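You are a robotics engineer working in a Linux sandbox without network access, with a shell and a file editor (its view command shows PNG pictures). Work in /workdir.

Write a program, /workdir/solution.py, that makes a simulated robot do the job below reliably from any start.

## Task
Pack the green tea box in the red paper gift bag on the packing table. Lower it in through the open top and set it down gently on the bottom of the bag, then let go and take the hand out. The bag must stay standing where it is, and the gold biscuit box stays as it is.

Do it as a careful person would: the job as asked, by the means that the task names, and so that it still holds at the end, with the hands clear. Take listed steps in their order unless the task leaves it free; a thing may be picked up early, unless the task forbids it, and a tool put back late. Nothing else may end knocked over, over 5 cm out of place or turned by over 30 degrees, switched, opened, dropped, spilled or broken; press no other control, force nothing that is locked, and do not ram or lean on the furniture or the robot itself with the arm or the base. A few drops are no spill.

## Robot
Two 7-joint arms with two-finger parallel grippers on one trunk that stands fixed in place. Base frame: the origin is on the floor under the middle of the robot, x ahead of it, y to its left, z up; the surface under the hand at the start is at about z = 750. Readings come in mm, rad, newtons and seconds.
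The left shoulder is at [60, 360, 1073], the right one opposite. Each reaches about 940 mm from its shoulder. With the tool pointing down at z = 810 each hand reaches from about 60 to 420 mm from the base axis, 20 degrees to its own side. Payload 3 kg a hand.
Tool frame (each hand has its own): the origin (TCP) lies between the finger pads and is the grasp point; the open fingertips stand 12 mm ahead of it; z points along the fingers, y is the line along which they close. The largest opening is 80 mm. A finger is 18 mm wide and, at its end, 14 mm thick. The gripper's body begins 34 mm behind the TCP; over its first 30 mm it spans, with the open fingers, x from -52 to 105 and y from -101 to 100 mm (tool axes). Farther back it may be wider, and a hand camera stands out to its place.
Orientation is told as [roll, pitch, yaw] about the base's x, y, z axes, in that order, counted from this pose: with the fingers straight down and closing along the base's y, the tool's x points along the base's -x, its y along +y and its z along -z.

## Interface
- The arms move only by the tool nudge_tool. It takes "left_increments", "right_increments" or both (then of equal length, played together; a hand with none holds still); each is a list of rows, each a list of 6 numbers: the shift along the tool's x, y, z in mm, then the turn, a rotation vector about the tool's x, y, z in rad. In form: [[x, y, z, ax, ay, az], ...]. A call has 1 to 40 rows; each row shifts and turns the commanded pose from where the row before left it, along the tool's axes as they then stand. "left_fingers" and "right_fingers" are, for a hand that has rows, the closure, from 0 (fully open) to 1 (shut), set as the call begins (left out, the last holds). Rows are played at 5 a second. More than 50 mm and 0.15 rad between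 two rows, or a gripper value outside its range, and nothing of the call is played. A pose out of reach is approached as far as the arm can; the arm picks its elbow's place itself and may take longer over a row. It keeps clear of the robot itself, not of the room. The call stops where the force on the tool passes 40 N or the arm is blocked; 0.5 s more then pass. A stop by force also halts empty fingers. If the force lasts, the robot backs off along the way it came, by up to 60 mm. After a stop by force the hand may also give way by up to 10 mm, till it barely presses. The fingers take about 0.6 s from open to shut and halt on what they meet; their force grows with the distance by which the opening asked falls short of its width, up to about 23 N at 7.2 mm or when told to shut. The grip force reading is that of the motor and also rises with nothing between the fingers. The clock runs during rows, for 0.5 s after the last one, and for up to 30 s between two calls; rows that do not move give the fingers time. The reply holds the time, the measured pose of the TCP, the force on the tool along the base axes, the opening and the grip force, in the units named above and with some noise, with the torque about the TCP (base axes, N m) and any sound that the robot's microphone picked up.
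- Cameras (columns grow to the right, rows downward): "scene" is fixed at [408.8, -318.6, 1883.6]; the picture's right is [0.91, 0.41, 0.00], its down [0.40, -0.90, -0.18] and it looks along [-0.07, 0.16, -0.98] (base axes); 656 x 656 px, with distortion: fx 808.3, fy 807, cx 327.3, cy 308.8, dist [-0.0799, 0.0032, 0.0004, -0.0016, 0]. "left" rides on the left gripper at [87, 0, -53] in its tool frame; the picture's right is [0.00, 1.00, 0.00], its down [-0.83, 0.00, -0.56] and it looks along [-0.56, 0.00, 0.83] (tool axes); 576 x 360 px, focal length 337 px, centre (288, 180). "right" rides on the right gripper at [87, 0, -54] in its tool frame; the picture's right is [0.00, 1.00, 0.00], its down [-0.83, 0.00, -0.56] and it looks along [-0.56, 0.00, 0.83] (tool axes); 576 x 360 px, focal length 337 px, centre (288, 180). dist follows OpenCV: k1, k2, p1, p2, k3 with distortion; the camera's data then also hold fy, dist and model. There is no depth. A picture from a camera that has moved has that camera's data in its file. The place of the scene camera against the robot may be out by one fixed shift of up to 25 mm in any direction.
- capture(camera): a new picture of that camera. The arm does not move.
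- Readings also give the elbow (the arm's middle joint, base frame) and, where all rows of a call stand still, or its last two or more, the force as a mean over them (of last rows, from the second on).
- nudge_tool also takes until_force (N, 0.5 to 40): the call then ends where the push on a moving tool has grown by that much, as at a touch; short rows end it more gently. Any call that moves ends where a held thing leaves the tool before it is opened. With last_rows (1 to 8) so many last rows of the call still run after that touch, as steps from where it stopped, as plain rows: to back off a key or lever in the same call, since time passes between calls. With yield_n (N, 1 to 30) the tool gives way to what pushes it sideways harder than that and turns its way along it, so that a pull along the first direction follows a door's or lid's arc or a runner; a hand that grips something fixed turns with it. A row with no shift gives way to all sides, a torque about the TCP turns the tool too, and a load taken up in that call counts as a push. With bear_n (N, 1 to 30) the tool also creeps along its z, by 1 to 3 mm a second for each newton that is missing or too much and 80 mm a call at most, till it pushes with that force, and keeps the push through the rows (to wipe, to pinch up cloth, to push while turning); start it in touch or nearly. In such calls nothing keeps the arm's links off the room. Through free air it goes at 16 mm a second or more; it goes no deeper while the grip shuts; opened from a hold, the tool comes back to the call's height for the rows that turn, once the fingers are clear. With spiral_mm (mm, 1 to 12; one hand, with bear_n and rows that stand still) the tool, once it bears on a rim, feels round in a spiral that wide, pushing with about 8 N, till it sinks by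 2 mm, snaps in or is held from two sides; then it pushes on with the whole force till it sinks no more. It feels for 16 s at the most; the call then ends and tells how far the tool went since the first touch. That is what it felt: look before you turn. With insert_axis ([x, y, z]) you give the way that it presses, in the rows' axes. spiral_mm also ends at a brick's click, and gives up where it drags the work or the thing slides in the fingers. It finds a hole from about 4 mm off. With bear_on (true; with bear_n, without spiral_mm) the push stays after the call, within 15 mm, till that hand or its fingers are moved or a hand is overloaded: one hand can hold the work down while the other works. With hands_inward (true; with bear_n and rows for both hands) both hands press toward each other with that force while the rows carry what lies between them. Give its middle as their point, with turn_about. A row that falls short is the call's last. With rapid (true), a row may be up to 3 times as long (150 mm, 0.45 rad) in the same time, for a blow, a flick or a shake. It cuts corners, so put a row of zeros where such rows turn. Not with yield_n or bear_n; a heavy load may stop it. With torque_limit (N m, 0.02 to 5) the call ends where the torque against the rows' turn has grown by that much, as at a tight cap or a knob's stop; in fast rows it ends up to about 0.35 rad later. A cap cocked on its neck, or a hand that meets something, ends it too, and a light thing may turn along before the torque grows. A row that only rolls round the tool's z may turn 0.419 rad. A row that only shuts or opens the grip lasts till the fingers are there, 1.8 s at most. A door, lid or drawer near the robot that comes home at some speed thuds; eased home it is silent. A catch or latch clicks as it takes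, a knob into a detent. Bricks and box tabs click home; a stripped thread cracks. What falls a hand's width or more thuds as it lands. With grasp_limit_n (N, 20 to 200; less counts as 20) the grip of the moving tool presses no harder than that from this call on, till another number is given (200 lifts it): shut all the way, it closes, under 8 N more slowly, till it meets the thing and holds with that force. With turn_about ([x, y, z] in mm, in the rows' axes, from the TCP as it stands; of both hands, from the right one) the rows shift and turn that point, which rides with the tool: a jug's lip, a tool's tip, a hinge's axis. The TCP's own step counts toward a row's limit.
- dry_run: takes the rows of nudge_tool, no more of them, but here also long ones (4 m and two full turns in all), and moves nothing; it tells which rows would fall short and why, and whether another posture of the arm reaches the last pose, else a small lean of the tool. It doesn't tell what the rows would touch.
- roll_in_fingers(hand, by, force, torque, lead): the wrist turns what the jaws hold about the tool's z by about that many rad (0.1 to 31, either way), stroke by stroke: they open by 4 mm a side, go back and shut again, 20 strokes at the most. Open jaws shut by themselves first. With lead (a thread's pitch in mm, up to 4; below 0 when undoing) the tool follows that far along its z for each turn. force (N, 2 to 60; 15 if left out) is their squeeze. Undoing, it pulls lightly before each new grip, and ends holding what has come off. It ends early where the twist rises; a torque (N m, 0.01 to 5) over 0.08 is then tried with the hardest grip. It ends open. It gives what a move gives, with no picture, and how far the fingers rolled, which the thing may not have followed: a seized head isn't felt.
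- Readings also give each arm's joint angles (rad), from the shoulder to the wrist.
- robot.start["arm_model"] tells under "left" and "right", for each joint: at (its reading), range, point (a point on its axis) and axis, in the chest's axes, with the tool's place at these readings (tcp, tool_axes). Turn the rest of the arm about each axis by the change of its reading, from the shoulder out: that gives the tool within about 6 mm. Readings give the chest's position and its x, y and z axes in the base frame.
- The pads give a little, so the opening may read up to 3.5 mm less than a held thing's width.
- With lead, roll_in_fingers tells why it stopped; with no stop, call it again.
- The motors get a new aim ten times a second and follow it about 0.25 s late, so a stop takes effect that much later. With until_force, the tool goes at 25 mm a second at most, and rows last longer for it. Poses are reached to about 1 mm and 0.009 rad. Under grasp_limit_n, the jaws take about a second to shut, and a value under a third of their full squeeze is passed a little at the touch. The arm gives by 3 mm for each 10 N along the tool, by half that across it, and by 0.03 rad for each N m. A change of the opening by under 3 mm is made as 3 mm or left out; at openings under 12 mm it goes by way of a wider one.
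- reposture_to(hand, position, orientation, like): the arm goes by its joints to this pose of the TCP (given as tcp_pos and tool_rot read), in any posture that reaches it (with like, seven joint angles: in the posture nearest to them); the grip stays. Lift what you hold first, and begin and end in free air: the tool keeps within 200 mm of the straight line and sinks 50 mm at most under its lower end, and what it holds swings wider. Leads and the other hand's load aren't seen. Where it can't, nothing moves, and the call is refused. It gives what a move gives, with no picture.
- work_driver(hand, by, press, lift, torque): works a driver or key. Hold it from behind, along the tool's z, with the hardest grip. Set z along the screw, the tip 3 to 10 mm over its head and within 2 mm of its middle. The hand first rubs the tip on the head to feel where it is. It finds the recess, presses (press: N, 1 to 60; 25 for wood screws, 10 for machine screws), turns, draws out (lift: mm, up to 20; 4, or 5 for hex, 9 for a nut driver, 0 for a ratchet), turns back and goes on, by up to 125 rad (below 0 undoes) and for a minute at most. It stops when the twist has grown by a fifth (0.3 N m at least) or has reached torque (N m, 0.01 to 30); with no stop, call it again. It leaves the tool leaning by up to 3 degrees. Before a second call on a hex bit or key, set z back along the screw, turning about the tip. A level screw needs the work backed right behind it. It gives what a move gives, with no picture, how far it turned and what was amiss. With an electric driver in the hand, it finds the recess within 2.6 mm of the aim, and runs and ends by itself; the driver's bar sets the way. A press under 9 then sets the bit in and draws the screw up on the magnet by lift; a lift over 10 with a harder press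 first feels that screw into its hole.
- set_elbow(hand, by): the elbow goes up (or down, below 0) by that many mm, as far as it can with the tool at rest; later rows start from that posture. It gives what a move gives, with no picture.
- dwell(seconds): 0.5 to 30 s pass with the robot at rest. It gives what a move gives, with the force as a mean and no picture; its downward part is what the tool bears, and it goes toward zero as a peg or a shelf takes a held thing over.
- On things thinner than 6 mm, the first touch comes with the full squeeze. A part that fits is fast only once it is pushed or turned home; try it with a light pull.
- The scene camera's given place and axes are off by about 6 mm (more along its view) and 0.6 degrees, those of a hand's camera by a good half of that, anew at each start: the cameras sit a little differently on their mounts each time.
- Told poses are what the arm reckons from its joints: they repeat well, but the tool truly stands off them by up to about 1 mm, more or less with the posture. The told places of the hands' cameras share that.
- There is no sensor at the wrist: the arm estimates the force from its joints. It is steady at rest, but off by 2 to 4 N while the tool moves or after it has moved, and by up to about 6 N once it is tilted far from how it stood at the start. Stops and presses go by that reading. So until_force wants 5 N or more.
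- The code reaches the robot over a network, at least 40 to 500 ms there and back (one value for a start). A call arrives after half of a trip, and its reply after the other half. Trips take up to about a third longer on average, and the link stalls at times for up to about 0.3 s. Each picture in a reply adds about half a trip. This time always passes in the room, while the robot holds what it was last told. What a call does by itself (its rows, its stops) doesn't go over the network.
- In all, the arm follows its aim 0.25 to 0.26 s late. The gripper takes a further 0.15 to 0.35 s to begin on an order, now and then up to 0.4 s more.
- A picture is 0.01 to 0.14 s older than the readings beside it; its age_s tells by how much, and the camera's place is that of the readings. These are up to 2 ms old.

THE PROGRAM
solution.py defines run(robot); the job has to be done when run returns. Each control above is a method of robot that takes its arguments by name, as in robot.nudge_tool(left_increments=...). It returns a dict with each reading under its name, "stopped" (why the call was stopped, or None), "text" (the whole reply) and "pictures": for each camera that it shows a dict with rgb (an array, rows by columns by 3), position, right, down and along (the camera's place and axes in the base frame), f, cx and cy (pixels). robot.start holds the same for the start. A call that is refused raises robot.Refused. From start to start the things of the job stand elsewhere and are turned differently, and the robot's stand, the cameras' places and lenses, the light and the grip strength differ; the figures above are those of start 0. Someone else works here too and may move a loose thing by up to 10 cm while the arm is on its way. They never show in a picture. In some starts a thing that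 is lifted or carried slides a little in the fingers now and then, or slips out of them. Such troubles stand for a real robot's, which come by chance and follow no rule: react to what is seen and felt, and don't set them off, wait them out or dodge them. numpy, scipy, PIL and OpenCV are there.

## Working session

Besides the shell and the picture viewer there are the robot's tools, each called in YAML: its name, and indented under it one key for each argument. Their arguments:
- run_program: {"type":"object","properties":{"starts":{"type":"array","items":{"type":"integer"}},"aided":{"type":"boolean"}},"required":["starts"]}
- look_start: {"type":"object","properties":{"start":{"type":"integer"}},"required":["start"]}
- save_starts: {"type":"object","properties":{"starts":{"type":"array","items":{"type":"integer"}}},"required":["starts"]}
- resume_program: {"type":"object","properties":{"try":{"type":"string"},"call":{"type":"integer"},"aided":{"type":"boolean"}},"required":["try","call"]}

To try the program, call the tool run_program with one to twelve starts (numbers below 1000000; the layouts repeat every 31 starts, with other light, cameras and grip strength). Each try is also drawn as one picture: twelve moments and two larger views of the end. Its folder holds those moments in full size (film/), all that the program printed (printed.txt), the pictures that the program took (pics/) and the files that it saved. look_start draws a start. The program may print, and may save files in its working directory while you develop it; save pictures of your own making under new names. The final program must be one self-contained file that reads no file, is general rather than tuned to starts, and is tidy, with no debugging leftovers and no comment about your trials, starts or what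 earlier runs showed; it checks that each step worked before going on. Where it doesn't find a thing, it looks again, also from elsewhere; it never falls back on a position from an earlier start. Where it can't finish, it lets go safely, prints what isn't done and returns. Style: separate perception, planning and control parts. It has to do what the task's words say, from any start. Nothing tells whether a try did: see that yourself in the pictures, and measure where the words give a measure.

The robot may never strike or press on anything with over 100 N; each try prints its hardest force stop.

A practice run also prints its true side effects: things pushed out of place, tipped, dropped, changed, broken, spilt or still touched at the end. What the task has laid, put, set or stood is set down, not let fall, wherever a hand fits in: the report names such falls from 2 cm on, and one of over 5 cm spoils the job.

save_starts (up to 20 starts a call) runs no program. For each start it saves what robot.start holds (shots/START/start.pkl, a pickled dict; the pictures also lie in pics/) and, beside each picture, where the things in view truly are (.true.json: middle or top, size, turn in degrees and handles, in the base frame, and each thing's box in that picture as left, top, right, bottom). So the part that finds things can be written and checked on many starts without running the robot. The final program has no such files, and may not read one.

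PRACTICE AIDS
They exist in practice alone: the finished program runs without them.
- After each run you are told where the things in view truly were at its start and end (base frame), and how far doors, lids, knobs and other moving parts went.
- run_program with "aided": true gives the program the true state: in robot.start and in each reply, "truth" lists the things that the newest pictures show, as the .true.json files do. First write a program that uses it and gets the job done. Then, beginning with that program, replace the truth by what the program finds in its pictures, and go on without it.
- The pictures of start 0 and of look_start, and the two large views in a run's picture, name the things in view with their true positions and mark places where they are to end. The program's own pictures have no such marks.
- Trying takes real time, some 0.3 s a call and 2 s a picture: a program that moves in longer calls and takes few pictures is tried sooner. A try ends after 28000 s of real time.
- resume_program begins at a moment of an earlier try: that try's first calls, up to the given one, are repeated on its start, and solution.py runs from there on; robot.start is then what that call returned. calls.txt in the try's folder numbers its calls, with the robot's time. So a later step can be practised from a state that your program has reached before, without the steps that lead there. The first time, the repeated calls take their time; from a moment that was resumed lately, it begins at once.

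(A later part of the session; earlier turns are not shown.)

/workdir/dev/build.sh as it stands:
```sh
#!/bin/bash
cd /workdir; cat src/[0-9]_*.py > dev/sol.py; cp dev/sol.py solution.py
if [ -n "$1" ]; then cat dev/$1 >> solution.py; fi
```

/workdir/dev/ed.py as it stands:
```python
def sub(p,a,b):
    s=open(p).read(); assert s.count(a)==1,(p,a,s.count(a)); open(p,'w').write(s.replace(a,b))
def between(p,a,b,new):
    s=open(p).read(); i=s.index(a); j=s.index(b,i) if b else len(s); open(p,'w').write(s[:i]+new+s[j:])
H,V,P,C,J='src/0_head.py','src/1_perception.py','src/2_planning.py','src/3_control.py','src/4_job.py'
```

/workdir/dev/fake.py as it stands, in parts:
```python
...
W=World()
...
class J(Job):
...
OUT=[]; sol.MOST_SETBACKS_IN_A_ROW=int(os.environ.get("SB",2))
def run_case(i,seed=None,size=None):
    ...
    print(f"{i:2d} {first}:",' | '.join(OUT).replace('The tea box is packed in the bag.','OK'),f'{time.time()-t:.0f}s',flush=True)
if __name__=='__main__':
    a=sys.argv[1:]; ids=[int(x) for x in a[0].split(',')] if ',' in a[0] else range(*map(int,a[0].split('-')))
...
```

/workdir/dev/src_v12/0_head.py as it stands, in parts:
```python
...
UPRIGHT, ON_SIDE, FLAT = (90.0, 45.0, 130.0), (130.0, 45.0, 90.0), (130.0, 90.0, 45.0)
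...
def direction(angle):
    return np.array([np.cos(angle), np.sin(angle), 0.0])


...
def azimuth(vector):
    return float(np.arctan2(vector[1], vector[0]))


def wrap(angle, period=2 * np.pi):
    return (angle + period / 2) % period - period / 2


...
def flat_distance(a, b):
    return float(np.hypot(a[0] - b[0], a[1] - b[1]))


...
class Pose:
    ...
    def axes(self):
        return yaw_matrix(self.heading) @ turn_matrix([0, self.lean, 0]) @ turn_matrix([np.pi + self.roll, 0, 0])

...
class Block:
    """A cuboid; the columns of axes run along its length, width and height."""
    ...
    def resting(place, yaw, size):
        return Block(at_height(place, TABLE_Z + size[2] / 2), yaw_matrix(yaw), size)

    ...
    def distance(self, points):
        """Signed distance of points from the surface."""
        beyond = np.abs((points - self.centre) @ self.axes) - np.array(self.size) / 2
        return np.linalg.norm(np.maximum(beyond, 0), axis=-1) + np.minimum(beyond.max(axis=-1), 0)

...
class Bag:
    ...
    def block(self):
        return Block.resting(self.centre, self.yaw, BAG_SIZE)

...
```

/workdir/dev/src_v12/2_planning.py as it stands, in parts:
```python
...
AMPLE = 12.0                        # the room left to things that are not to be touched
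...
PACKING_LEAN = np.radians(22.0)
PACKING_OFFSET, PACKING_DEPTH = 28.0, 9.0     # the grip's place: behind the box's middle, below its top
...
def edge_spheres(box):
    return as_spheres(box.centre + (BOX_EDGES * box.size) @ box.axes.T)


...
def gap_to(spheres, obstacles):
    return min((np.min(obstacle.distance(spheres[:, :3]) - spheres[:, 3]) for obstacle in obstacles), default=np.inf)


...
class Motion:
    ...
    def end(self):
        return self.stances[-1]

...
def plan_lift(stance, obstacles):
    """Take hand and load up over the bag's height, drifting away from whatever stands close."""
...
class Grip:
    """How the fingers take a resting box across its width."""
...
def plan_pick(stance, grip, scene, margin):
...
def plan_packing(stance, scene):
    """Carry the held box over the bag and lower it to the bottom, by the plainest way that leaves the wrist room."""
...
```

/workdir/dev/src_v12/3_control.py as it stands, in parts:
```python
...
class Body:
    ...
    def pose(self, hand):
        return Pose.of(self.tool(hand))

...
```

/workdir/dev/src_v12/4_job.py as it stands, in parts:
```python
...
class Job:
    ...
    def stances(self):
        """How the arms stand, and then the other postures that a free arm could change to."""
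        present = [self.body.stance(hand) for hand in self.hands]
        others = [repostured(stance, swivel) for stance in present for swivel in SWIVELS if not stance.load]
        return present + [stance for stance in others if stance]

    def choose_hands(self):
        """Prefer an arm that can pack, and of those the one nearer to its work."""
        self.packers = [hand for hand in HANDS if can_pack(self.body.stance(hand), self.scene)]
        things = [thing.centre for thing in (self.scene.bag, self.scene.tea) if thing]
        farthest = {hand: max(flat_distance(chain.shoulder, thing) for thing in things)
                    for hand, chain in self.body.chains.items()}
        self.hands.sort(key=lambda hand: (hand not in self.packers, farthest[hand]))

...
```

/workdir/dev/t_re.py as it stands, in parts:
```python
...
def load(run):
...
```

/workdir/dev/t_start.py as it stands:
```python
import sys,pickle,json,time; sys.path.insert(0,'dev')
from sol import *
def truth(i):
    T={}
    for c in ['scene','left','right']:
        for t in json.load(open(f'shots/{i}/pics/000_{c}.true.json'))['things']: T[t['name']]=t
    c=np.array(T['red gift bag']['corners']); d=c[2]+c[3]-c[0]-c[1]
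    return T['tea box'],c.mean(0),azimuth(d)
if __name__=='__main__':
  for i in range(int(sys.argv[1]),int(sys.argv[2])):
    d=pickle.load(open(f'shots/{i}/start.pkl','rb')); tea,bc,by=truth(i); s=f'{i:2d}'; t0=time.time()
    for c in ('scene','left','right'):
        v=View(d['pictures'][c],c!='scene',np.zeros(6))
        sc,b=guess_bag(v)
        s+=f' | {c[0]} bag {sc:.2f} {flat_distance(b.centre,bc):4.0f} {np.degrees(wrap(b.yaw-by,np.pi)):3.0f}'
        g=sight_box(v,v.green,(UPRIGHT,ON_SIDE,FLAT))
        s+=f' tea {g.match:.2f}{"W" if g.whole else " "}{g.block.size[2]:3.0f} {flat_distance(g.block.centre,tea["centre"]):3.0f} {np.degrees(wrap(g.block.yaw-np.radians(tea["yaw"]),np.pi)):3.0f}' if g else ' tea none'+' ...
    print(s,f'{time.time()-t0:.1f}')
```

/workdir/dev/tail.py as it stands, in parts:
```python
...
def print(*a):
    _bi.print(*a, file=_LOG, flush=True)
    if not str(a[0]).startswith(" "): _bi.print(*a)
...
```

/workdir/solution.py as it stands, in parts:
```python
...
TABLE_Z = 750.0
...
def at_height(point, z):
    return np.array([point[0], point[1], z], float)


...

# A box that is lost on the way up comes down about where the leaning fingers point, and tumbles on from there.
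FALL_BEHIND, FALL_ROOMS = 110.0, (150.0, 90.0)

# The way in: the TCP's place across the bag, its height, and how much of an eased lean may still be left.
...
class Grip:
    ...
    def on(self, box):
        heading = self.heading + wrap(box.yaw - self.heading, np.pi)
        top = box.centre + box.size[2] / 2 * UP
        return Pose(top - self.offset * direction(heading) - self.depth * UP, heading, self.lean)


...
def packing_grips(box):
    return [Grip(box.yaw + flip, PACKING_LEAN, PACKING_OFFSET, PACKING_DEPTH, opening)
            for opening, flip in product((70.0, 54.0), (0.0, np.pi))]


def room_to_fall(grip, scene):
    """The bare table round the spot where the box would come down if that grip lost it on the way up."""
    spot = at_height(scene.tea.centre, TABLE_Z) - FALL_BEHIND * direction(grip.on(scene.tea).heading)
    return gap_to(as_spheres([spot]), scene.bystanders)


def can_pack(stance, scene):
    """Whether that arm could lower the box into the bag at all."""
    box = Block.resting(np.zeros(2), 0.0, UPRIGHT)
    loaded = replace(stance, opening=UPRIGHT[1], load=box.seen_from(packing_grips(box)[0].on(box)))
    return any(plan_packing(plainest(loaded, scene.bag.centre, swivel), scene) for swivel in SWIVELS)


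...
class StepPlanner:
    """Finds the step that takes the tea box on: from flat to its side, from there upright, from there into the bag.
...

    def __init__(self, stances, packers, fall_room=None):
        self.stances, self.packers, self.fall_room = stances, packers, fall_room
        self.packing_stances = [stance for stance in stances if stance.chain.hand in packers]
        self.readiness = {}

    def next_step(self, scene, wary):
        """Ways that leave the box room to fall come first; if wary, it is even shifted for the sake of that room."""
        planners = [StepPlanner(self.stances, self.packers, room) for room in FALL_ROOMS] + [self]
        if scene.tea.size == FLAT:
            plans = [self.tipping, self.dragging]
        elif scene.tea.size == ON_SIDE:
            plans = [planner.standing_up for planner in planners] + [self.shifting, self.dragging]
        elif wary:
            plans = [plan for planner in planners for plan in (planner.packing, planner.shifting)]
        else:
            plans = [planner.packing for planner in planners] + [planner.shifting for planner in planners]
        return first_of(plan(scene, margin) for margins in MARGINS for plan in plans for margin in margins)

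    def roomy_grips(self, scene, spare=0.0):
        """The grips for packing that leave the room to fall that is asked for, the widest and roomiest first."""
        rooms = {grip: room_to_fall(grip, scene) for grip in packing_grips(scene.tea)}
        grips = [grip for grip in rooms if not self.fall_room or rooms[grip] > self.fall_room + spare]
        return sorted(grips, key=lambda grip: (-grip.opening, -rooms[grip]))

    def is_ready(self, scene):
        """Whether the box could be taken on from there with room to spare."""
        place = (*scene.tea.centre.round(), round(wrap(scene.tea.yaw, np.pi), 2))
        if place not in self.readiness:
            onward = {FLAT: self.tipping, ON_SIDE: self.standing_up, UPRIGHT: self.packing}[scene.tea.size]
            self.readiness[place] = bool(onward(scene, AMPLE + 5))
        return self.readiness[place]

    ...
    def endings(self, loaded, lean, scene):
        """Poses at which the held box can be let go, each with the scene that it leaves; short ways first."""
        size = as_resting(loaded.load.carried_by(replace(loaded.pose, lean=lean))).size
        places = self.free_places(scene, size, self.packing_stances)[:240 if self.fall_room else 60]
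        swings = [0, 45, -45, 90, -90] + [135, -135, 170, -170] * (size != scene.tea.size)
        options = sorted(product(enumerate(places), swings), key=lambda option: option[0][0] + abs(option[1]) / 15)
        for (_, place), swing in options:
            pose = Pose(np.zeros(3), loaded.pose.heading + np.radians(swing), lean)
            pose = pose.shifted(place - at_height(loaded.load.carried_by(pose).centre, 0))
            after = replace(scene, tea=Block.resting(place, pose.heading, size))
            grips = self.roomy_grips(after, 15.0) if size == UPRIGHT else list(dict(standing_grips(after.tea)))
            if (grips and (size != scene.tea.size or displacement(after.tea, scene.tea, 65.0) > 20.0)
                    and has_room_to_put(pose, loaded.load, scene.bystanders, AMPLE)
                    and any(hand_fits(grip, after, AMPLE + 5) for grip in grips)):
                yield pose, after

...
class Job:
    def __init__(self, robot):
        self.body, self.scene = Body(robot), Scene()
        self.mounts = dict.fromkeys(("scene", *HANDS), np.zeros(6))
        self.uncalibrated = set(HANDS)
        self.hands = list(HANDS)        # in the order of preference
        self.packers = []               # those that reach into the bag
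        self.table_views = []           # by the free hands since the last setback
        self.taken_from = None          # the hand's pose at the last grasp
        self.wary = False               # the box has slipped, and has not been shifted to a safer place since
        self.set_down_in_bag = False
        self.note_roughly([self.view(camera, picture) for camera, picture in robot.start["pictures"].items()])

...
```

View /workdir/dev/m.png

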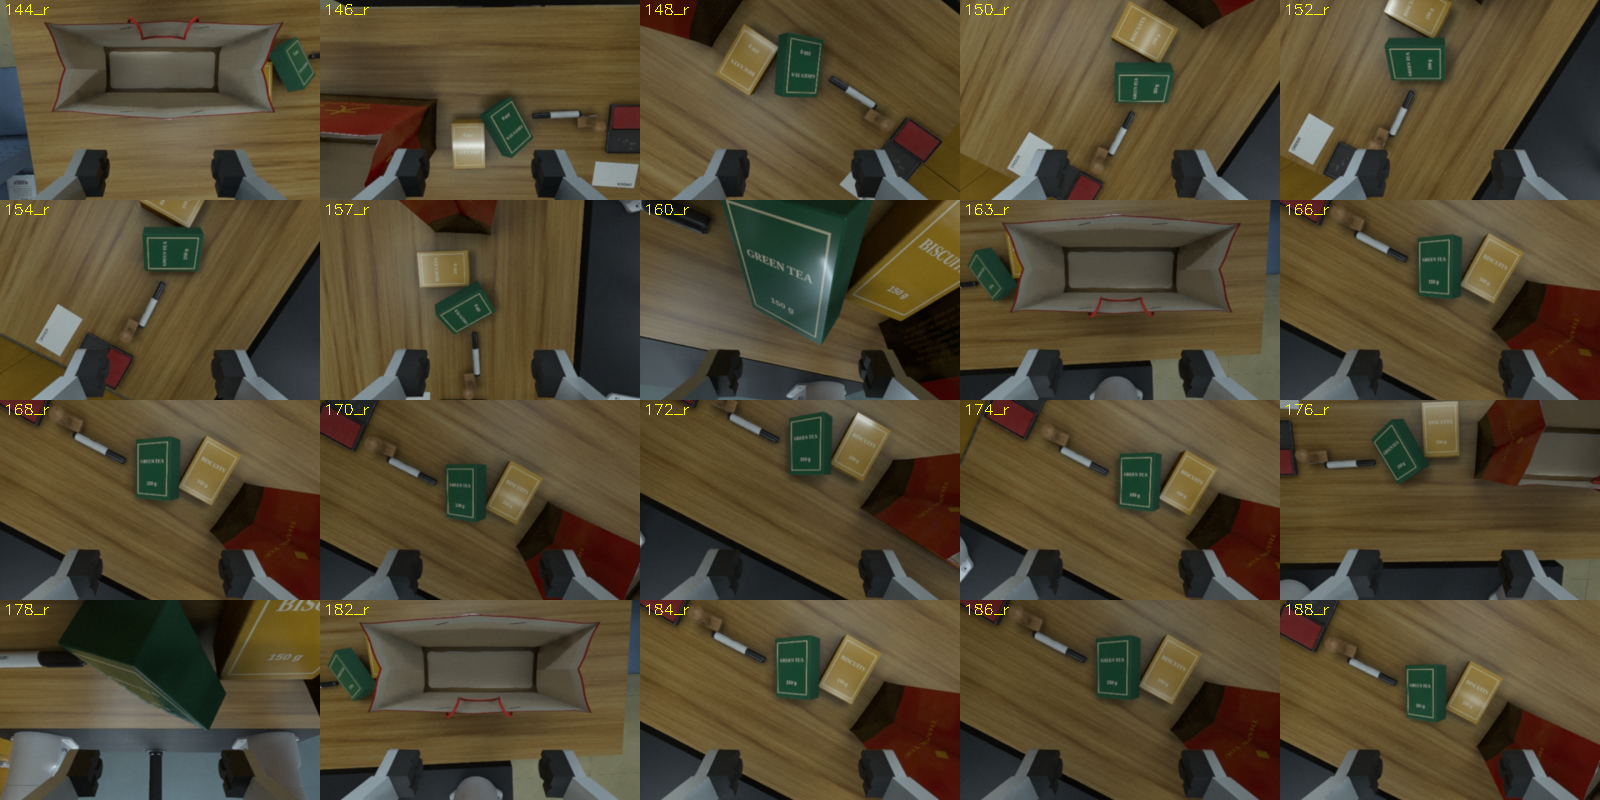

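```bash
cd /workdir && cat > dev/risk.py <<'E'
import sys; sys.path.insert(0,'dev')
import fake, sol
from fake import *
# (flat distance travelled, along, across, yaw)
FALLS=[(0,-7,108,90),(0,-2,-107,71),(0,-106,4,0),(0,-115,-1,0),(0,-108,4,0),(0,-67,98,-38),(0,-116,64,0),(0,-127,74,-32),(0,-131,-4,0),(74,-103,-24,5),(0,-145,156,-8),(126,-47,136,-83),(32,-74,128,-51),(113,-112,-114,43),(44,-81,143,-56),(113,-117,1,0),(106,-166,-42,-5),(165,0,150,70),(0,-129,97,0),(0,-10,100,90),(190,-110,10,0)]
def risk(poses):
    d=np.array([flat_distance(p.point,poses[0].point) for p in poses]); hit=np.zeros(5)
    for gone,al,ac,yaw in FALLS:
        p=poses[int(np.argmin(np.abs(d-gone)))]; a,c=direction(p.heading),direction(p.heading+np.pi/2)
        for s in (1,-1):
            B=[Block.resting(p.point+al/2*a,p.heading,ON_SIDE),Block.resting(p.point+al*a+s*ac/2*c,p.heading,FLAT if abs(ac)>30 else ON_SIDE),Block.resting(p.point+al*a+s*ac*c,p.heading+s*np.radians(yaw),FLAT if abs(ac)>30 else ON_SIDE)]
            def ov(o,m): return min(gap_to(edge_spheres(o),B),gap_to(np.vstack([edge_spheres(b) for b in B]),[o]))<m
            q=(B[-1].centre-W.origin)@W.axes; edge=min(q[0]+300,520-q[0],q[1]+490,790-q[1])
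            hit+=[ov(W.gold,5),ov(W.others[1],0) or ov(W.others[0],0),ov(W.bag.block,-10),W.bag.block.distance(B[0].centre)<25,np.interp(edge,(-30,40),(1,0))]
    return hit/len(FALLS)/2
WEIGHT=np.array([0.7,0.5,0.03,0.5,0.5])
def step_risk(st,scene):
    pk=plan_packing(st.lift.end,scene); return risk([st.lift.end.pose]+[x.pose for x in pk.carry.stances])
if __name__=='__main__':
    TOT=[]; ch=J.choose_step
    def choose(s):
        st=ch(s)
        if isinstance(st,Pack):
            r=step_risk(st,s.scene); q=(s.scene.tea.centre-W.origin)@W.axes; TOT.append(r)
            OUT.append(f"at {q[:2]} hd{np.degrees(wrap(st.lift.end.pose.heading-azimuth(W.axes[:,0]))):.0f} {(r*100).round()} R{100*r@WEIGHT:.0f}")
        return st
    J.choose_step=choose
    for i in (range(*map(int,sys.argv[1].split('-'))) if len(sys.argv)>1 else range(31)): run_case(i)
    m=np.mean(TOT,axis=0); print((m*100).round(),round(100*m@WEIGHT))
E
nproc; OMP_NUM_THREADS=1 timeout 550 python3 dev/risk.py | cut -c1-200
```

```text
2
 0 [333. -70.] y-90 h130: Pack r ln22 o28 w70 g32 0s | at [-167.  280.] hd-90 [19. 17. 10.  5.  6.] R27 | OK 1s
 1 [813. 361.] y45 h130: rep0.6 | Pack l ln22 o28 w70 g39 0s | at [-180.  280.] hd-90 [17. 10. 10.  0.  9.] R21 | OK 1s
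 2 [ 479. -167.] y-75 h130: Move r ln-50 o18 w70 g39 1s | (up20 d196) | Pack r ln22 o28 w70 g99 0s | at [ 80. 430.] hd-165 [2. 7. 0. 0. 0.] R5 | OK 1s
 3 [629. 339.] y38 h130: Pack l ln22 o28 w70 g34 0s | at [129. 389.] hd-142 [38.  0. 10.  5.  0.] R29 | OK 1s
 4 [454. -18.] y-41 h130: Pack r ln22 o28 w70 g37 0s | at [-46. 332.] hd-41 [ 0. 24. 10. 10.  1.] R17 | OK 1s
 5 [559. 332.] y30 h130: Pack l ln22 o28 w70 g23 0s | at [ 59. 382.] hd-150 [45.  7. 12.  5.  0.] R38 | OK 1s
 6 [746.  35.] y-29 h130: Move r ln-20 o0 w70 g32 1s | (up20 d204) | Pack r ln22 o28 w70 g81 0s | at [ 50. 440.] hd-164 [12.  7.  0.  0.  0.] R12 | OK 1s
 7 [378. 330.] y-90 h130: Pack r ln22 o28 w70 g17 0s | at [-122.  280.] hd-90 [17. 19. 14.  5.  1.] R24 | OK 1s
 8 [397. -20.] y-90 h130: Pack r ln22 o28 w70 g28 0s | at [-103.  280.] hd-90 [19. 19. 10.  5.  0.] R26 | OK 1s
 9 [638. 140.] y-45 h130: Move r ln0 o0 w70 g87 10s | (up20 d90) | Pack r ln22 o28 w70 g55 0s | at [ 50. 520.] hd-180 [26.  5.  0.  0.  0.] R21 | OK 11s
10 [731. 359.] y-70 h130: Pack l ln22 o28 w70 g17 0s | at [231. 309.] hd110 [ 5.  0. 19.  5.  0.] R6 | OK 1s
11 [ 453. -154.] y70 h130: Move r ln-35 o18 w70 g15 13s | (up20 d56) | Pack r ln22 o28 w70 g26 0s | at [-70. 310.] hd25 [ 0.  0. 36. 14.  1.] R9 | OK 14s
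12 [470. -90.] y86 h130: Move r ln-20 o18 w54 g1 8s | (up20 d143) | Pack r ln22 o28 w70 g64 0s | at [-160.  320.] hd-94 [10. 17.  5.  0.  4.] R17 | rep0.4 | OK 9s
13 [634.  85.] y37 h130: Pack r ln22 o28 w70 g36 0s | at [134. 385.] hd-143 [24.  2.  2.  0.  0.] R18 | OK 1s
14 [480.  -5.] y32 h130: Pack r ln22 o28 w70 g68 0s | at [-20. 345.] hd32 [ 0.  7. 36. 24.  0.] R17 | OK 1s
15 [582.  55.] y-56 h130: Pack r ln22 o28 w70 g83 0s | at [ 82. 405.] hd-56 [ 0. 71.  2.  0.  0.] R36 | OK 1s
16 [584. 335.] y15 h130: Pack l ln22 o28 w54 g12 1s | at [ 84. 385.] hd15 [24. 26. 21.  5.  0.] R33 | OK 1s
17 [589. -96.] y69 h130: Move r ln-20 o18 w70 g13 15s | (up20 d104) | Pack r ln22 o28 w70 g27 0s | at [ 50. 350.] hd-111 [12. 26.  5.  0.  0.] R22 | OK 15s
18 [567.  50.] y-25 h130: Pack r ln22 o28 w70 g52 0s | at [ 67. 350.] hd155 [38.  2. 17.  5.  0.] R31 | OK 1s
19 [493. 326.] y-70 h130: Move l ln-35 o0 w70 g39 1s | (up20 d260) | Pack l ln22 o28 w70 g79 0s | at [140. 490.] hd155 [33.  0.  7.  0.  0.] R24 | OK 2s
20 [ 319. -120.] y-90 h130: Pack r ln22 o28 w70 g40 0s | at [-181.  280.] hd90 [12.  0. 31.  5. 10.] R17 | rep0.3 | OK 1s
21 [566. 319.] y16 h130: Pack l ln22 o28 w70 g60 0s | at [ 66. 369.] hd16 [ 0. 24. 26. 10.  0.] R17 | OK 1s
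22 [632.   4.] y43 h130: Pack r ln22 o28 w70 g28 0s | at [132. 354.] hd-137 [2. 2. 5. 0. 0.] R3 | OK 1s
23 [591. 124.] y88 h130: Pack r ln22 o28 w70 g51 0s | at [ 91. 474.] hd-92 [ 5. 40.  0.  0.  0.] R24 | OK 1s
24 [515. 140.] y67 h130: Move l ln20 o0 w54 g9 1s | (up20 d150) | Pack r ln22 o28 w70 g43 0s | at [-130.  280.] hd67 [ 0.  0. 24.  0.  4.] R3 | OK 2s
25 [356. 330.] y-90 h130: Pack r ln22 o28 w70 g27 0s | at [-144.  280.] hd-90 [17. 19. 10.  5.  3.] R25 | OK 1s
26 [331. -70.] y-90 h130: Pack r ln22 o28 w70 g32 0s | at [-169.  280.] hd-90 [21. 17. 10.  5.  7.] R29 | OK 1s
27 [ 314. -120.] y-90 h130: Pack r ln22 o28 w70 g46 0s | at [-186.  280.] hd90 [10.  0. 31.  5. 11.] R16 | rep0.2 | OK 1s
28 [538. 642.] y-83 h130: Pack l ln22 o28 w70 g21 0s | at [ 38. 392.] hd97 [64.  7. 40. 14.  0.] R57 | OK 1s
29 [593. -32.] y65 h130: Pack r ln22 o28 w70 g21 0s | at [ 93. 318.] hd-115 [26. 17. 10.  5.  0.] R29 | rep0.3 | OK 1s
30 [524. -60.] y-26 h130: Move r ln0 o-35 w70 g13 11s | (up20 d99) | Pack r ln22 o28 w70 g25 0s | at [-70. 320.] hd-26 [ 0. 10. 12.  5.  1.] R8 | OK 12s
[16. 13. 14.  4.  2.] 21
```

View /workdir/runs/053_start184/film.png

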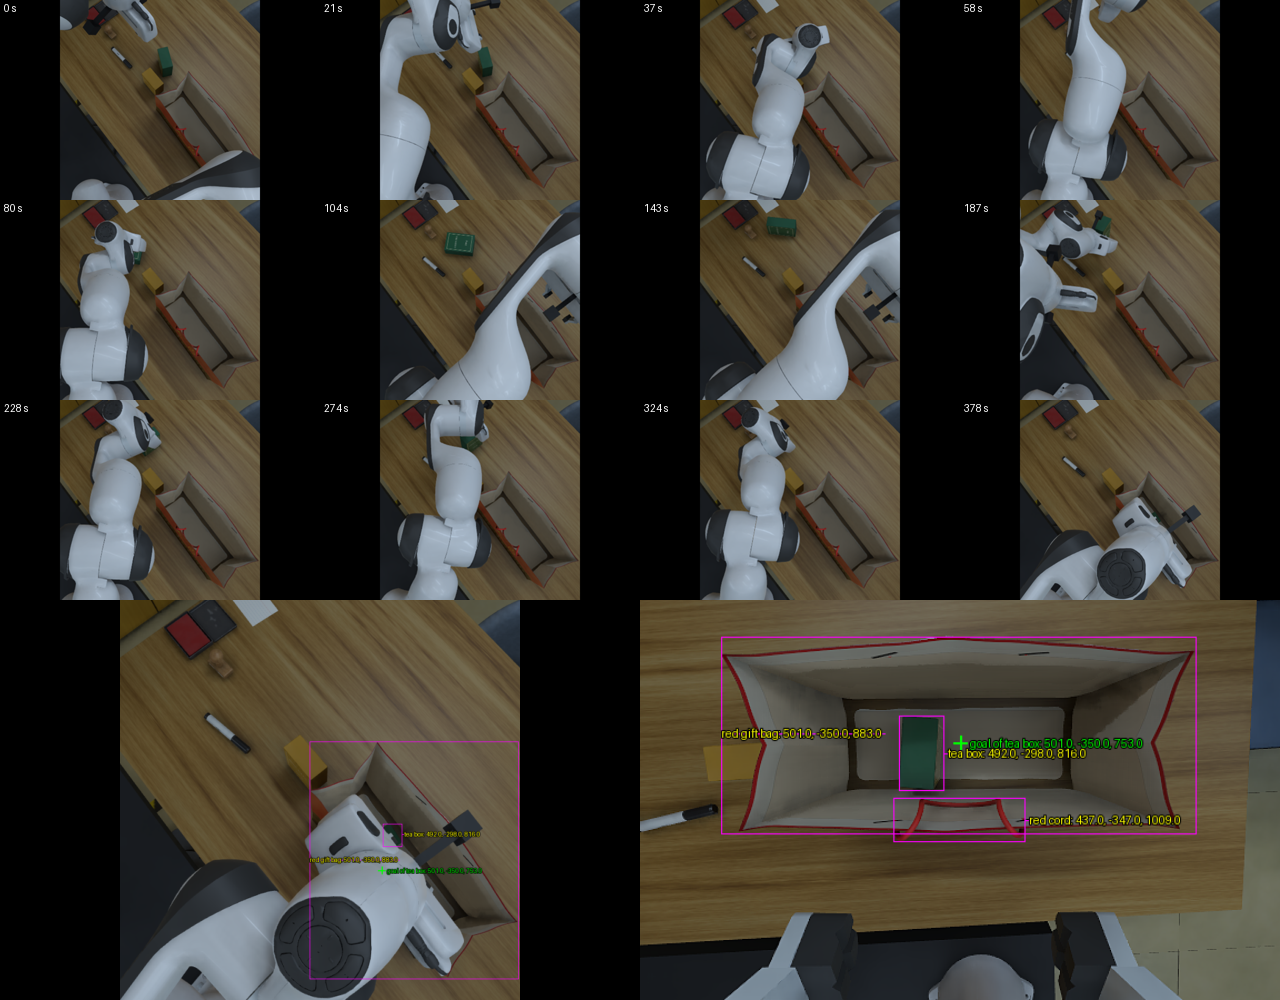

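```bash
cd /workdir && cat > dev/riskmap.py <<'E'
import sys; sys.path.insert(0,'dev')
from risk import *
class Stop(Exception): pass
def choose(s):
    s.scene.clutter=None; s.choose_hands(); print('bag',W.bag.centre[:2],'gold',((W.gold.centre-W.origin)@W.axes)[:2],s.packers)
    sts=[x for x in s.stances() if x.chain.hand in s.packers]; yaw=azimuth(W.axes[:,0])
    ys=range(600,-401,-100); print('     ',' '.join(f'{y:7d}' for y in ys))
    for x in (320,260,200,140,-140,-190):
        row=[]
        for y in ys:
            best=None
            for hd in range(0,360,45):
                box=Block.resting(W.origin+W.axes@[x,y,0],yaw+np.radians(hd),UPRIGHT); sc=replace(s.scene,tea=box)
                if gap_to(edge_spheres(box),[W.gold,W.bag.block,*W.others])<10: continue
                g=Grip(box.yaw,PACKING_LEAN,PACKING_OFFSET,PACKING_DEPTH,70.0)
                for st in sts:
                    pick=plan_pick(st,g,sc,AMPLE); lift=pick and plan_lift(pick.loaded,sc.bystanders); pk=lift and plan_packing(lift.end,sc)
                    if pk:
                        r=100*risk([lift.end.pose]+[q.pose for q in pk.carry.stances])@WEIGHT
                        if best is None or r<best[0]: best=(r,hd)
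                        break
            row.append('      .' if best is None else f'{best[0]:3.0f}@{best[1]:<3d}')
        print(f'{x:5d}',' '.join(row),flush=True)
    raise Stop
J.choose_step=choose
for i in map(int,sys.argv[1].split(',')):
    try: run_case(i)
    except Stop: pass
E
export OMP_NUM_THREADS=1 OPENBLAS_NUM_THREADS=1; (timeout 560 python3 dev/riskmap.py 0,3,1 > /tmp/a.txt 2>&1 &) ; timeout 560 python3 dev/riskmap.py 7,28,2 > /tmp/b.txt 2>&1; sleep 5; cat /tmp/a.txt /tmp/b.txt; python3 - <<'E'
import pickle,numpy as np
for i in range(31):
    d,bc,by,tc,ty,gc,gy=pickle.load(open(f'dev/lay_{i}.pkl','rb')); print(i,np.round(bc[:2]),np.round(np.array(gc[:2])-bc[:2]),end='; ')
E
```

```text
bag [ 500. -350.] gold [-18. 281.] ['right']
          600     500     400     300     200     100       0    -100    -200    -300    -400
  320       .       .       .       .   3@225   2@225   2@225   1@180   1@180       .       .
  260       .       .       .   2@180  11@270  12@270   3@225   3@225   0@180   0@180       .
  200       .       .   2@180   3@180  42@315  29@315  23@315  16@270  16@270   3@225   0@225
  140       .   4@180   2@135   9@180       .       .       .       .       .   8@225   3@225
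 -140   9@315  10@0    14@45   10@45   67@135       .       .       .       .   7@270   2@270
 -190  13@270  19@315  17@45   13@90   20@90        .       .       .   9@225   4@225   3@225
bag [500. -50.] gold [238. 280.] ['left', 'right']
          600     500     400     300     200     100       0    -100    -200    -300    -400
  320   6@225   8@225  17@180  32@135       .       .       .   1@225   2@225   1@180   2@225
  260   3@270   3@270  27@180       .       .  16@90   13@270  11@270   3@225   0@180   0@270
  200   7@180   7@225  10@0         .  43@0    24@45   26@315  19@315  19@0     2@135   0@225
  140   3@180  10@225  19@270  24@45        .       .       .       .       .   7@135   3@225
 -140  10@0     8@45   11@0     8@45   34@135       .       .       .       .   5@90    2@270
 -190  17@90        .  13@315  11@90    3@225  22@135  22@225   9@135   4@135   5@135  17@315
bag [742.  35.] gold [-29. 258.] ['left']
          600     500     400     300     200     100       0    -100    -200    -300    -400
  320       .       .       .       .       .       .       .       .       .       .       .
  260       .       .       .       .       .       .       .       .       .       .       .
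  200       .       .       .       .       .       .       .       .       .       .       .
  140       .       .       .       .       .       .       .       .       .       .       .
 -140       .       .       .  48@225  24@135       .       .       .       .   3@270   1@225
 -190       .       .       .  20@270  17@135  13@135  10@135   9@135   7@135   5@135   0@225
bag [500.  50.] gold [ 28. 280.] ['left', 'right']
          600     500     400     300     200     100       0    -100    -200    -300    -400
  320       .   1@225   2@225   1@180   4@135       .       .       .   1@225   1@180   2@225
  260   2@180   0@270   0@270   0@270   9@90   12@90   16@90   16@270   3@225   0@180   0@225
  200   3@180   2@225   2@225   4@225  38@45   25@45   26@45   24@315  19@315   2@135   3@225
  140   3@180   3@180   3@225  14@225       .       .       .       .       .   2@45    1@315
 -140  10@0     9@45    6@45    8@45        .       .       .       .       .   5@90    5@180
 -190  18@45   17@135  26@0    14@315  11@90   12@225  19@225  21@135   4@135   5@135  19@135
bag [500. 250.] gold [ 12. 282.] ['left', 'right']
          600     500     400     300     200     100       0    -100    -200    -300    -400
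  320       .       .       .   0@180   1@180   1@180   2@135   3@135       .       .   1@225
  260       .   0@225   0@180   0@180   1@135   1@135   6@90    6@90    3@90    0@180   0@270
  200       .   0@225   0@225   3@135  38@45   19@45   19@45   19@45   16@45    0@180   0@225
  140   3@180   3@180   3@225  13@135       .       .       .       .       .   0@180   0@270
 -140  12@45   10@45    8@45    6@45        .       .       .       .       .   7@270   1@225
 -190  20@45   18@45   13@90    9@90        .  12@225  10@225  10@225  24@225   6@180   0@225
bag [ 500. -400.] gold [150. 197.] ['right']
          600     500     400     300     200     100       0    -100    -200    -300    -400
  320       .       .       .   7@180  10@180  15@225   6@180   1@180   0@180       .       .
  260       .       .   7@180  10@180  17@90   47@270  13@225  11@225   0@180   0@180       .
  200       .   1@225   5@225   9@270       .  69@315  36@0    21@270  16@270   3@225   7@180
  140       .   3@180   3@225   9@225       .       .       .       .       .   8@225   3@225
 -140   9@315   8@45    5@45    3@90        .       .       .       .       .   7@270   2@270
 -190  13@270  13@90   10@135   9@135  12@90        .       .       .   4@225   4@225   3@225
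0 [ 500. -350.] [-18. 281.]; 1 [742.  35.] [162. 203.]; 2 [ 500. -400.] [150. 197.]; 3 [500. -50.] [238. 280.]; 4 [ 500. -350.] [230. 280.]; 5 [500. -50.] [ 59. 280.]; 6 [ 500. -350.] [284. 280.]; 7 [500.  50.] [ 28. 280.]; 8 [ 550. -300.] [ -3. 280.]; 9 [ 500. -400.] [150. 345.]; 10 [500.  50.] [150. 350.]; 11 [ 500. -400.] [ 84. 280.]; 12 [ 500. -350.] [ 39. 280.]; 13 [ 500. -300.] [146. 245.]; 14 [ 500. -350.] [144. 182.]; 15 [ 500. -350.] [261. 278.]; 16 [500. -50.] [103. 278.]; 17 [ 500. -350.] [206. 279.]; 18 [ 500. -300.] [284. 275.]; 19 [500.  50.] [143. 222.]; 20 [ 500. -400.] [-36. 277.]; 21 [500. -50.] [204. 280.]; 22 [ 500. -350.] [148. 152.]; 23 [ 500. -350.] [105. 279.]; 24 [ 550. -100.] [ 41. 287.]; 25 [500.  50.] [ 18. 282.]; 26 [ 500. -350.] [-38. 292.]; 27 [ 500. -400.] [-34. 282.]; 28 [500. 250.] [ 12. 282.]; 29 [ 500. -350.] [ -6. 283.]; 30 [ 500. -350.] [115. 270.]; 
```

```bash
cd /workdir && python3 - <<'E'
import re,glob,numpy as np
R=re.compile(r'fit_rim: \[([^\]]*)\] y(-?[\d.]+) m([\d.]+) len(\d+)')
for f in sorted(glob.glob('runs/0[2-5]*/log.txt')):
    s=open(f).read()
    if 'slipped' not in s: continue
    v=[(np.array(m[1].split(),float)[:2],float(m[2])) for m in R.finditer(s) if float(m[3])>0.8 and int(m[4])>700]
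    if len(v)>1:
        d=max(np.linalg.norm(a-v[0][0]) for a,_ in v); y=max(abs((b-v[0][1]+90)%180-90) for _,b in v)
        if d>5 or y>1.5: print(f,round(d),round(y,1))
E
cat dev/story.py | head -30; cat dev/t_re.py; sed -n 1,200p dev/tail_drop.py | tail -25
```

```text
runs/031_start20/log.txt 7 2.7
runs/031_start32/log.txt 18 5.2
runs/039_start11/log.txt 15 0.9
runs/039_start8/log.txt 6 0.6
runs/040_start18/log.txt 8 0.8
runs/042_start115/log.txt 34 8.5
runs/043_start126/log.txt 6 0.6
runs/049_start148/log.txt 5 0.4
runs/049_start169/log.txt 18 3.7
import pickle, cv2, numpy as np, re, sys
run=sys.argv[1]
P=pickle.load(open(f'runs/{run}/pics.pkl','rb'))
sel=[]; last=cur=0
for l in open(f'runs/{run}/log.txt'):
    m=re.match(r'  pic(\d+)',l)
    if m: cur=int(m[1])
    if 'sight_box: tea' in l and 'True' in l: last=cur
    if re.match('Pack|Move|Tip|Drag',l): sel.append((last,l[:11]))
ims=[]
for i,t in sel:
    im=cv2.resize(P[i]['rgb'],(320,200),interpolation=cv2.INTER_AREA).copy(); cv2.putText(im,f'{i} {t}',(4,190),0,0.6,(255,255,255),2); ims.append(im)
while len(ims)%5: ims.append(ims[0]*0)
cv2.imwrite('dev/m.png',cv2.cvtColor(np.vstack([np.hstack(ims[k:k+5]) for k in range(0,len(ims),5)]),cv2.COLOR_RGB2BGR))
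"""Replay the planning of a logged run at the entries that hold clutter maps."""
import sys,pickle,re,time; sys.path.insert(0,'dev')
import sol
from sol import *
np.set_printoptions(suppress=True,precision=1,linewidth=200)
def load(run):
    P=pickle.load(open(f'runs/{run}/pics.pkl','rb'))
    class R: pass
    r=R(); r.start=pickle.load(open(f"shots/{run.split('start')[1]}/start.pkl",'rb'))
    j=Job(r); L=open(f'runs/{run}/log.txt').read().split('\n'); cases=[]; rooms=[k for k,p in enumerate(P) if 'rooms' in p]
    tea=gold=bag=None
    num=lambda s:np.array(s.split(),float)
    for l in L:
        m=re.match(r'\s+sight_box: (tea|gold) \[(.*)\] y(\S+) m(\S+) (\w+)',l)
        if m and m[5]=='True' and float(m[4])>0.7:
            c=num(m[2]); b=Block.resting(c,np.radians(float(m[3])),{815:UPRIGHT,795:ON_SIDE,772:FLAT}[int(c[2])])
            if m[1]=='tea': tea=b
            else: gold=b
        m=re.match(r'\s+fit_rim: \[(.*)\] y(\S+) m(\S+) len(\d+)',l)
        if m and int(m[4])>600:
            c=num(m[1]); y=np.radians(float(m[2])); bag=Bag(c,y if direction(y+np.pi/2)@c>0 else y-np.pi)
        if l.startswith(('Move','Pack')):
            k=rooms[len(cases)]; cl=Clutter.__new__(Clutter); cl.corner=level_grid(5.,TABLE_Z)[0,0,:2]; cl.rooms=[x.astype(np.float32) for x in P[k]['rooms']]
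            cases.append((k,Scene(bag,tea,gold,cl),P[k-1]['state'],l))
    return j,cases
def show(st):
    if st is None: return 'None'
    if isinstance(st,(Tip,Drag)): return f'{type(st).__name__} {st.after.centre}'
    g=st.pick.grip
    return f"{type(st).__name__} {st.pick.approach.hand[0]} ln{np.degrees(g.lean):.0f} o{g.offset:.0f} w{g.opening:.0f}"+(f" to {st.carry.end.pose.point[:2]} hd{np.degrees(wrap(st.carry.end.pose.heading)):.0f}" if isinstance(st,Move) else '')
if __name__=='__main__':
    j,cases=load(sys.argv[1]); want=[int(x) for x in sys.argv[2:]]
    for k,sc,state,l in cases:
        if want and k not in want: continue
        j.body.readings=state; j.scene=sc; j.choose_hands(); t=time.process_time()
        st=StepPlanner(j.stances(),j.packers).next_step(sc,'waryTrue' in l)
        print(k,sc.tea.centre,round(np.degrees(wrap(sc.tea.yaw,np.pi))),j.packers,'|',show(st),f'{time.process_time()-t:.0f}s','| was',l[:60],flush=True)
    try: Job(robot).run()
    finally: _pickle.dump(_PICS, open("pics.pkl", "wb"))
_pack = Job.pack
_DROPPED = []
def pack(self, step):
    if _DROPPED: return _pack(self, step)
    _DROPPED.append(1)
    body, hand = self.body, self.pick_up(step.pick, step.lift)
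    body.move(hand, step.lift.waypoints[:1], GENTLE_PACE)
    body.move(hand, step.lift.waypoints[1:])
    rng = np.random.default_rng(int(abs(body.pose(hand).point).sum() * 100) + SEED)
    here = body.pose(hand)
    for _ in range(200):
        shift = rng.uniform(0, 0.7) * at_height(self.scene.bag.centre - here.point, 0) + rng.normal(0, 30, 3) * [1, 1, 0]
        pose = replace(here.shifted(shift), roll=rng.choice([-1, 1]) * rng.uniform(0.55, 0.8), heading=here.heading + rng.uniform(-0.8, 0.8))
        centre = at_height(body.loads[hand].carried_by(pose).centre, 800)
        if self.scene.bag.block.distance(centre) < 50 or (self.scene.gold and self.scene.gold.distance(centre) < 50): continue
        m = follow(body.stance(hand), [pose])
        if m and m.keeps_clear(self.scene.bystanders, 10): break
    else: print("nodrop"); return self.put_down(hand, self.taken_from)
    self.travel(m)
    body.set_fingers(hand, 80.0); body.move(hand, [here]); print("DROPPED")
    raise Slip(pose.point)
Job.pack = pack
SEED = 1
```

```bash
cd /workdir && python3 - <<'E'
import sys; sys.path.insert(0,'dev')
from ed import *
sub(P,"""# A box that is lost on the way up comes down about where the leaning fingers point, and tumbles on from there.
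FALL_BEHIND, FALL_ROOMS = 110.0, (150.0, 90.0)
""","""# A box that is lost on the way comes down about where the leaning fingers point, and may tumble on to either side.
# Each row is one such fall: how far the hand had gone towards the bag, and how far behind and beside it the box ends.
FALLS = np.array(list(product((0, 0, 70, 140), (50, 135, 135), (-125, -60, 0, 60, 125))), float)
FALL_RISKS = (0.03, 0.08, 0.15, 0.25)         # the shares of them that may hit something, the best first
""")
between(P,"def room_to_fall(","def can_pack(",'''def fall_risk(grip, scene):
    """How likely the box is to miss the bare table, were that grip to lose it high up."""
    start, heading = at_height(scene.tea.centre, TABLE_Z), grip.on(scene.tea).heading
    ways = [direction(angle) for angle in (azimuth(scene.bag.centre - start), heading + np.pi, heading + np.pi / 2)]
    rooms = np.min([thing.distance(start + FALLS @ ways) for thing in scene.bystanders], axis=0)
    return np.mean(np.interp(rooms, (20.0, 80.0), (1.0, 0.0)))


''')
s=open(P).read().replace('fall_room','most_risk'); open(P,'w').write(s)
sub(P,"StepPlanner(self.stances, self.packers, room) for room in FALL_ROOMS]","StepPlanner(self.stances, self.packers, risk) for risk in FALL_RISKS]")
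between(P,"    def roomy_grips(","    def is_ready(",'''    def roomy_grips(self, scene):
        """The grips for packing that leave the box enough room to fall, the widest and safest first."""
        risks = {grip: fall_risk(grip, scene) for grip in packing_grips(scene.tea)}
        grips = [grip for grip in risks if not self.most_risk or risks[grip] < self.most_risk]
        return sorted(grips, key=lambda grip: (-grip.opening, risks[grip]))

''')
sub(P,"self.roomy_grips(after, 15.0)","self.roomy_grips(after)")
sub(J,"self.wary = False               # the box has slipped, and has not been shifted to a safer place since","self.wary = True                # the box has not yet been shifted from where it was found or fell")
E
bash dev/build.sh; cp dev/solution_final_v12.py solution.py; export OMP_NUM_THREADS=1 OPENBLAS_NUM_THREADS=1; (timeout 570 python3 dev/risk.py 0-16 > /tmp/a.txt 2>&1 &) ; timeout 570 python3 dev/risk.py 16-31 > /tmp/b.txt 2>&1; while pgrep -f dev/risk.py >/dev/null; do sleep 2; done; cat /tmp/a.txt /tmp/b.txt | cut -c1-220
```

```text
 0 [333. -70.] y-90 h130: Move r ln0 o0 w70 g43 24s | (up20 d120) | Pack r ln22 o28 w70 g39 0s | at [-100.  380.] hd0 [ 5.  2.  2.  0. 10.] R10 | OK 25s
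 1 [813. 361.] y45 h130: rep0.6 | Pack l ln22 o28 w70 g39 12s | at [-180.  280.] hd-90 [17. 10. 10.  0.  9.] R21 | OK 12s
 2 [ 479. -167.] y-75 h130: Move l ln0 o-35 w70 g20 15s | (up20 d249) | Pack r ln22 o28 w70 g74 0s | at [140. 400.] hd-120 [2. 5. 0. 0. 0.] R4 | OK 16s
 3 [629. 339.] y38 h130: Move l ln0 o0 w70 g36 24s | (up20 d150) | Pack l ln22 o28 w70 g103 0s | at [230. 500.] hd-142 [12.  0.  0.  0.  0.] R8 | OK 24s
 4 [454. -18.] y-41 h130: Move r ln0 o0 w70 g35 25s | (up20 d27) | Pack r ln22 o28 w70 g30 0s | at [-70. 320.] hd4 [ 0.  2. 21. 10.  0.] R7 | OK 26s
 5 [559. 332.] y30 h130: Move l ln0 o18 w70 g21 0s | (up20 d181) | Pack l ln22 o28 w70 g89 0s | at [230. 440.] hd-150 [2. 0. 2. 0. 0.] R2 | OK 1s
 6 [746.  35.] y-29 h130: Move r ln-20 o0 w70 g32 21s | (up20 d198) | Pack r ln22 o28 w70 g56 0s | at [ 50. 410.] hd-164 [19. 10.  0.  0.  0.] R18 | OK 22s
 7 [378. 330.] y-90 h130: Move l ln-35 o0 w70 g37 46s | (up20 d93) | Pack l ln22 o28 w70 g35 0s | at [-100.  370.] hd0 [0. 0. 2. 5. 2.] R3 | OK 46s
 8 [397. -20.] y-90 h130: Move r ln0 o0 w70 g44 13s | (up20 d87) | Pack r ln22 o28 w70 g23 0s | at [-70. 360.] hd0 [2. 7. 2. 5. 0.] R8 | OK 13s
 9 [638. 140.] y-45 h130: Move r ln0 o0 w70 g87 69s | (up20 d77) | Pack r ln22 o28 w70 g27 0s | at [ 80. 490.] hd-45 [ 2. 83.  2.  0.  0.] R43 | OK 69s
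10 [731. 359.] y-70 h130: Pack l ln22 o28 w70 g17 22s | at [231. 309.] hd110 [ 5.  0. 19.  5.  0.] R6 | OK 23s
11 [ 453. -154.] y70 h130: Move r ln-35 o18 w70 g15 32s | (up20 d95) | Pack r ln22 o28 w70 g38 0s | at [-70. 340.] hd-20 [ 0. 12. 10.  5.  1.] R9 | OK 32s
12 [470. -90.] y86 h130: Move r ln-20 o18 w54 g1 15s | (up20 d99) | Pack r ln22 o28 w70 g20 0s | at [-100.  320.] hd-4 [ 0.  0. 10.  5.  1.] R3 | OK 15s
13 [634.  85.] y37 h130: Pack r ln22 o28 w70 g36 21s | at [134. 385.] hd-143 [24.  2.  2.  0.  0.] R18 | OK 21s
14 [480.  -5.] y32 h130: Move r ln0 o0 w70 g40 25s | (up20 d135) | Pack r ln22 o28 w70 g47 0s | at [110. 380.] hd-148 [2. 2. 2. 0. 0.] R3 | OK 26s
15 [582.  55.] y-56 h130: Move r ln0 o0 w70 g101 28s | (up20 d72) | Pack r ln22 o28 w70 g85 0s | at [ 50. 470.] hd169 [17.  5.  0.  0.  0.] R14 | OK 29s
[7. 9. 5. 2. 1.] 11
16 [584. 335.] y15 h130: Move l ln0 o18 w70 g13 0s | (up20 d169) | Pack l ln22 o28 w70 g102 0s | at [230. 470.] hd-165 [10.  0.  0.  0.  0.] R7 | OK 1s
17 [589. -96.] y69 h130: Move r ln-20 o18 w70 g13 32s | (up20 d191) | Pack r ln22 o28 w70 g26 0s | at [-70. 320.] hd-21 [ 0. 10. 12.  5.  1.] R8 | OK 32s
18 [567.  50.] y-25 h130: Move r ln0 o0 w70 g53 26s | (up20 d48) | Pack r ln22 o28 w70 g19 0s | at [ 20. 360.] hd-160 [ 7. 14. 10.  0.  0.] R12 | OK 26s
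19 [493. 326.] y-70 h130: Move l ln-35 o0 w70 g39 9s | (up20 d216) | Pack l ln22 o28 w70 g43 0s | at [170. 400.] hd-115 [12.  0.  2.  0.  0.] R8 | OK 10s
20 [ 319. -120.] y-90 h130: Move r ln0 o0 w70 g40 24s | (up20 d253) | Pack r ln22 o28 w70 g77 0s | at [-100.  520.] hd0 [2. 2. 0. 0. 7.] R6 | OK 25s
21 [566. 319.] y16 h130: Move l ln0 o0 w70 g60 30s | (up20 d187) | Pack l ln22 o28 w70 g88 0s | at [200. 500.] hd-164 [21.  0.  0.  0.  0.] R15 | OK 31s
22 [632.   4.] y43 h130: Pack r ln22 o28 w70 g28 12s | at [132. 354.] hd-137 [2. 2. 5. 0. 0.] R3 | OK 12s
23 [591. 124.] y88 h130: Move r ln0 o0 w70 g61 42s | (up20 d36) | Pack r ln22 o28 w70 g54 0s | at [ 80. 440.] hd-137 [10. 17.  0.  0.  0.] R15 | OK 43s
24 [515. 140.] y67 h130: Move l ln20 o0 w54 g9 2s | (up20 d265) | Pack l ln22 o28 w70 g52 0s | at [200. 430.] hd-158 [12.  0.  5.  0.  0.] R8 | OK 2s
25 [356. 330.] y-90 h130: Move l ln-50 o18 w70 g45 54s | (up20 d95) | Pack l ln22 o28 w70 g30 0s | at [-100.  370.] hd0 [0. 0. 2. 5. 2.] R3 | OK 55s
26 [331. -70.] y-90 h130: Move r ln0 o0 w70 g31 23s | (up20 d231) | Pack r ln22 o28 w70 g83 0s | at [-100.  500.] hd0 [ 5.  0.  2.  0. 11.] R9 | OK 23s
27 [ 314. -120.] y-90 h130: Move r ln0 o0 w70 g45 26s | (up20 d255) | Pack r ln22 o28 w70 g77 0s | at [-100.  520.] hd0 [2. 2. 0. 0. 7.] R6 | OK 27s
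28 [538. 642.] y-83 h130: Move l ln0 o0 w70 g37 0s | (up20 d113) | Pack l ln22 o28 w70 g83 0s | at [140. 440.] hd-173 [5. 0. 5. 0. 0.] R3 | OK 1s
29 [593. -32.] y65 h130: Move r ln0 o0 w70 g25 0s | (up20 d82) | Pack r ln22 o28 w70 g20 0s | at [170. 290.] hd-160 [12.  0. 14.  5.  0.] R11 | rep0.7 | OK 1s
30 [524. -60.] y-26 h130: Move r ln0 o-35 w70 g13 27s | (up20 d99) | Pack r ln22 o28 w70 g25 0s | at [-70. 320.] hd-26 [ 0. 10. 12.  5.  1.] R8 | OK 27s
[7. 4. 5. 1. 2.] 8
```

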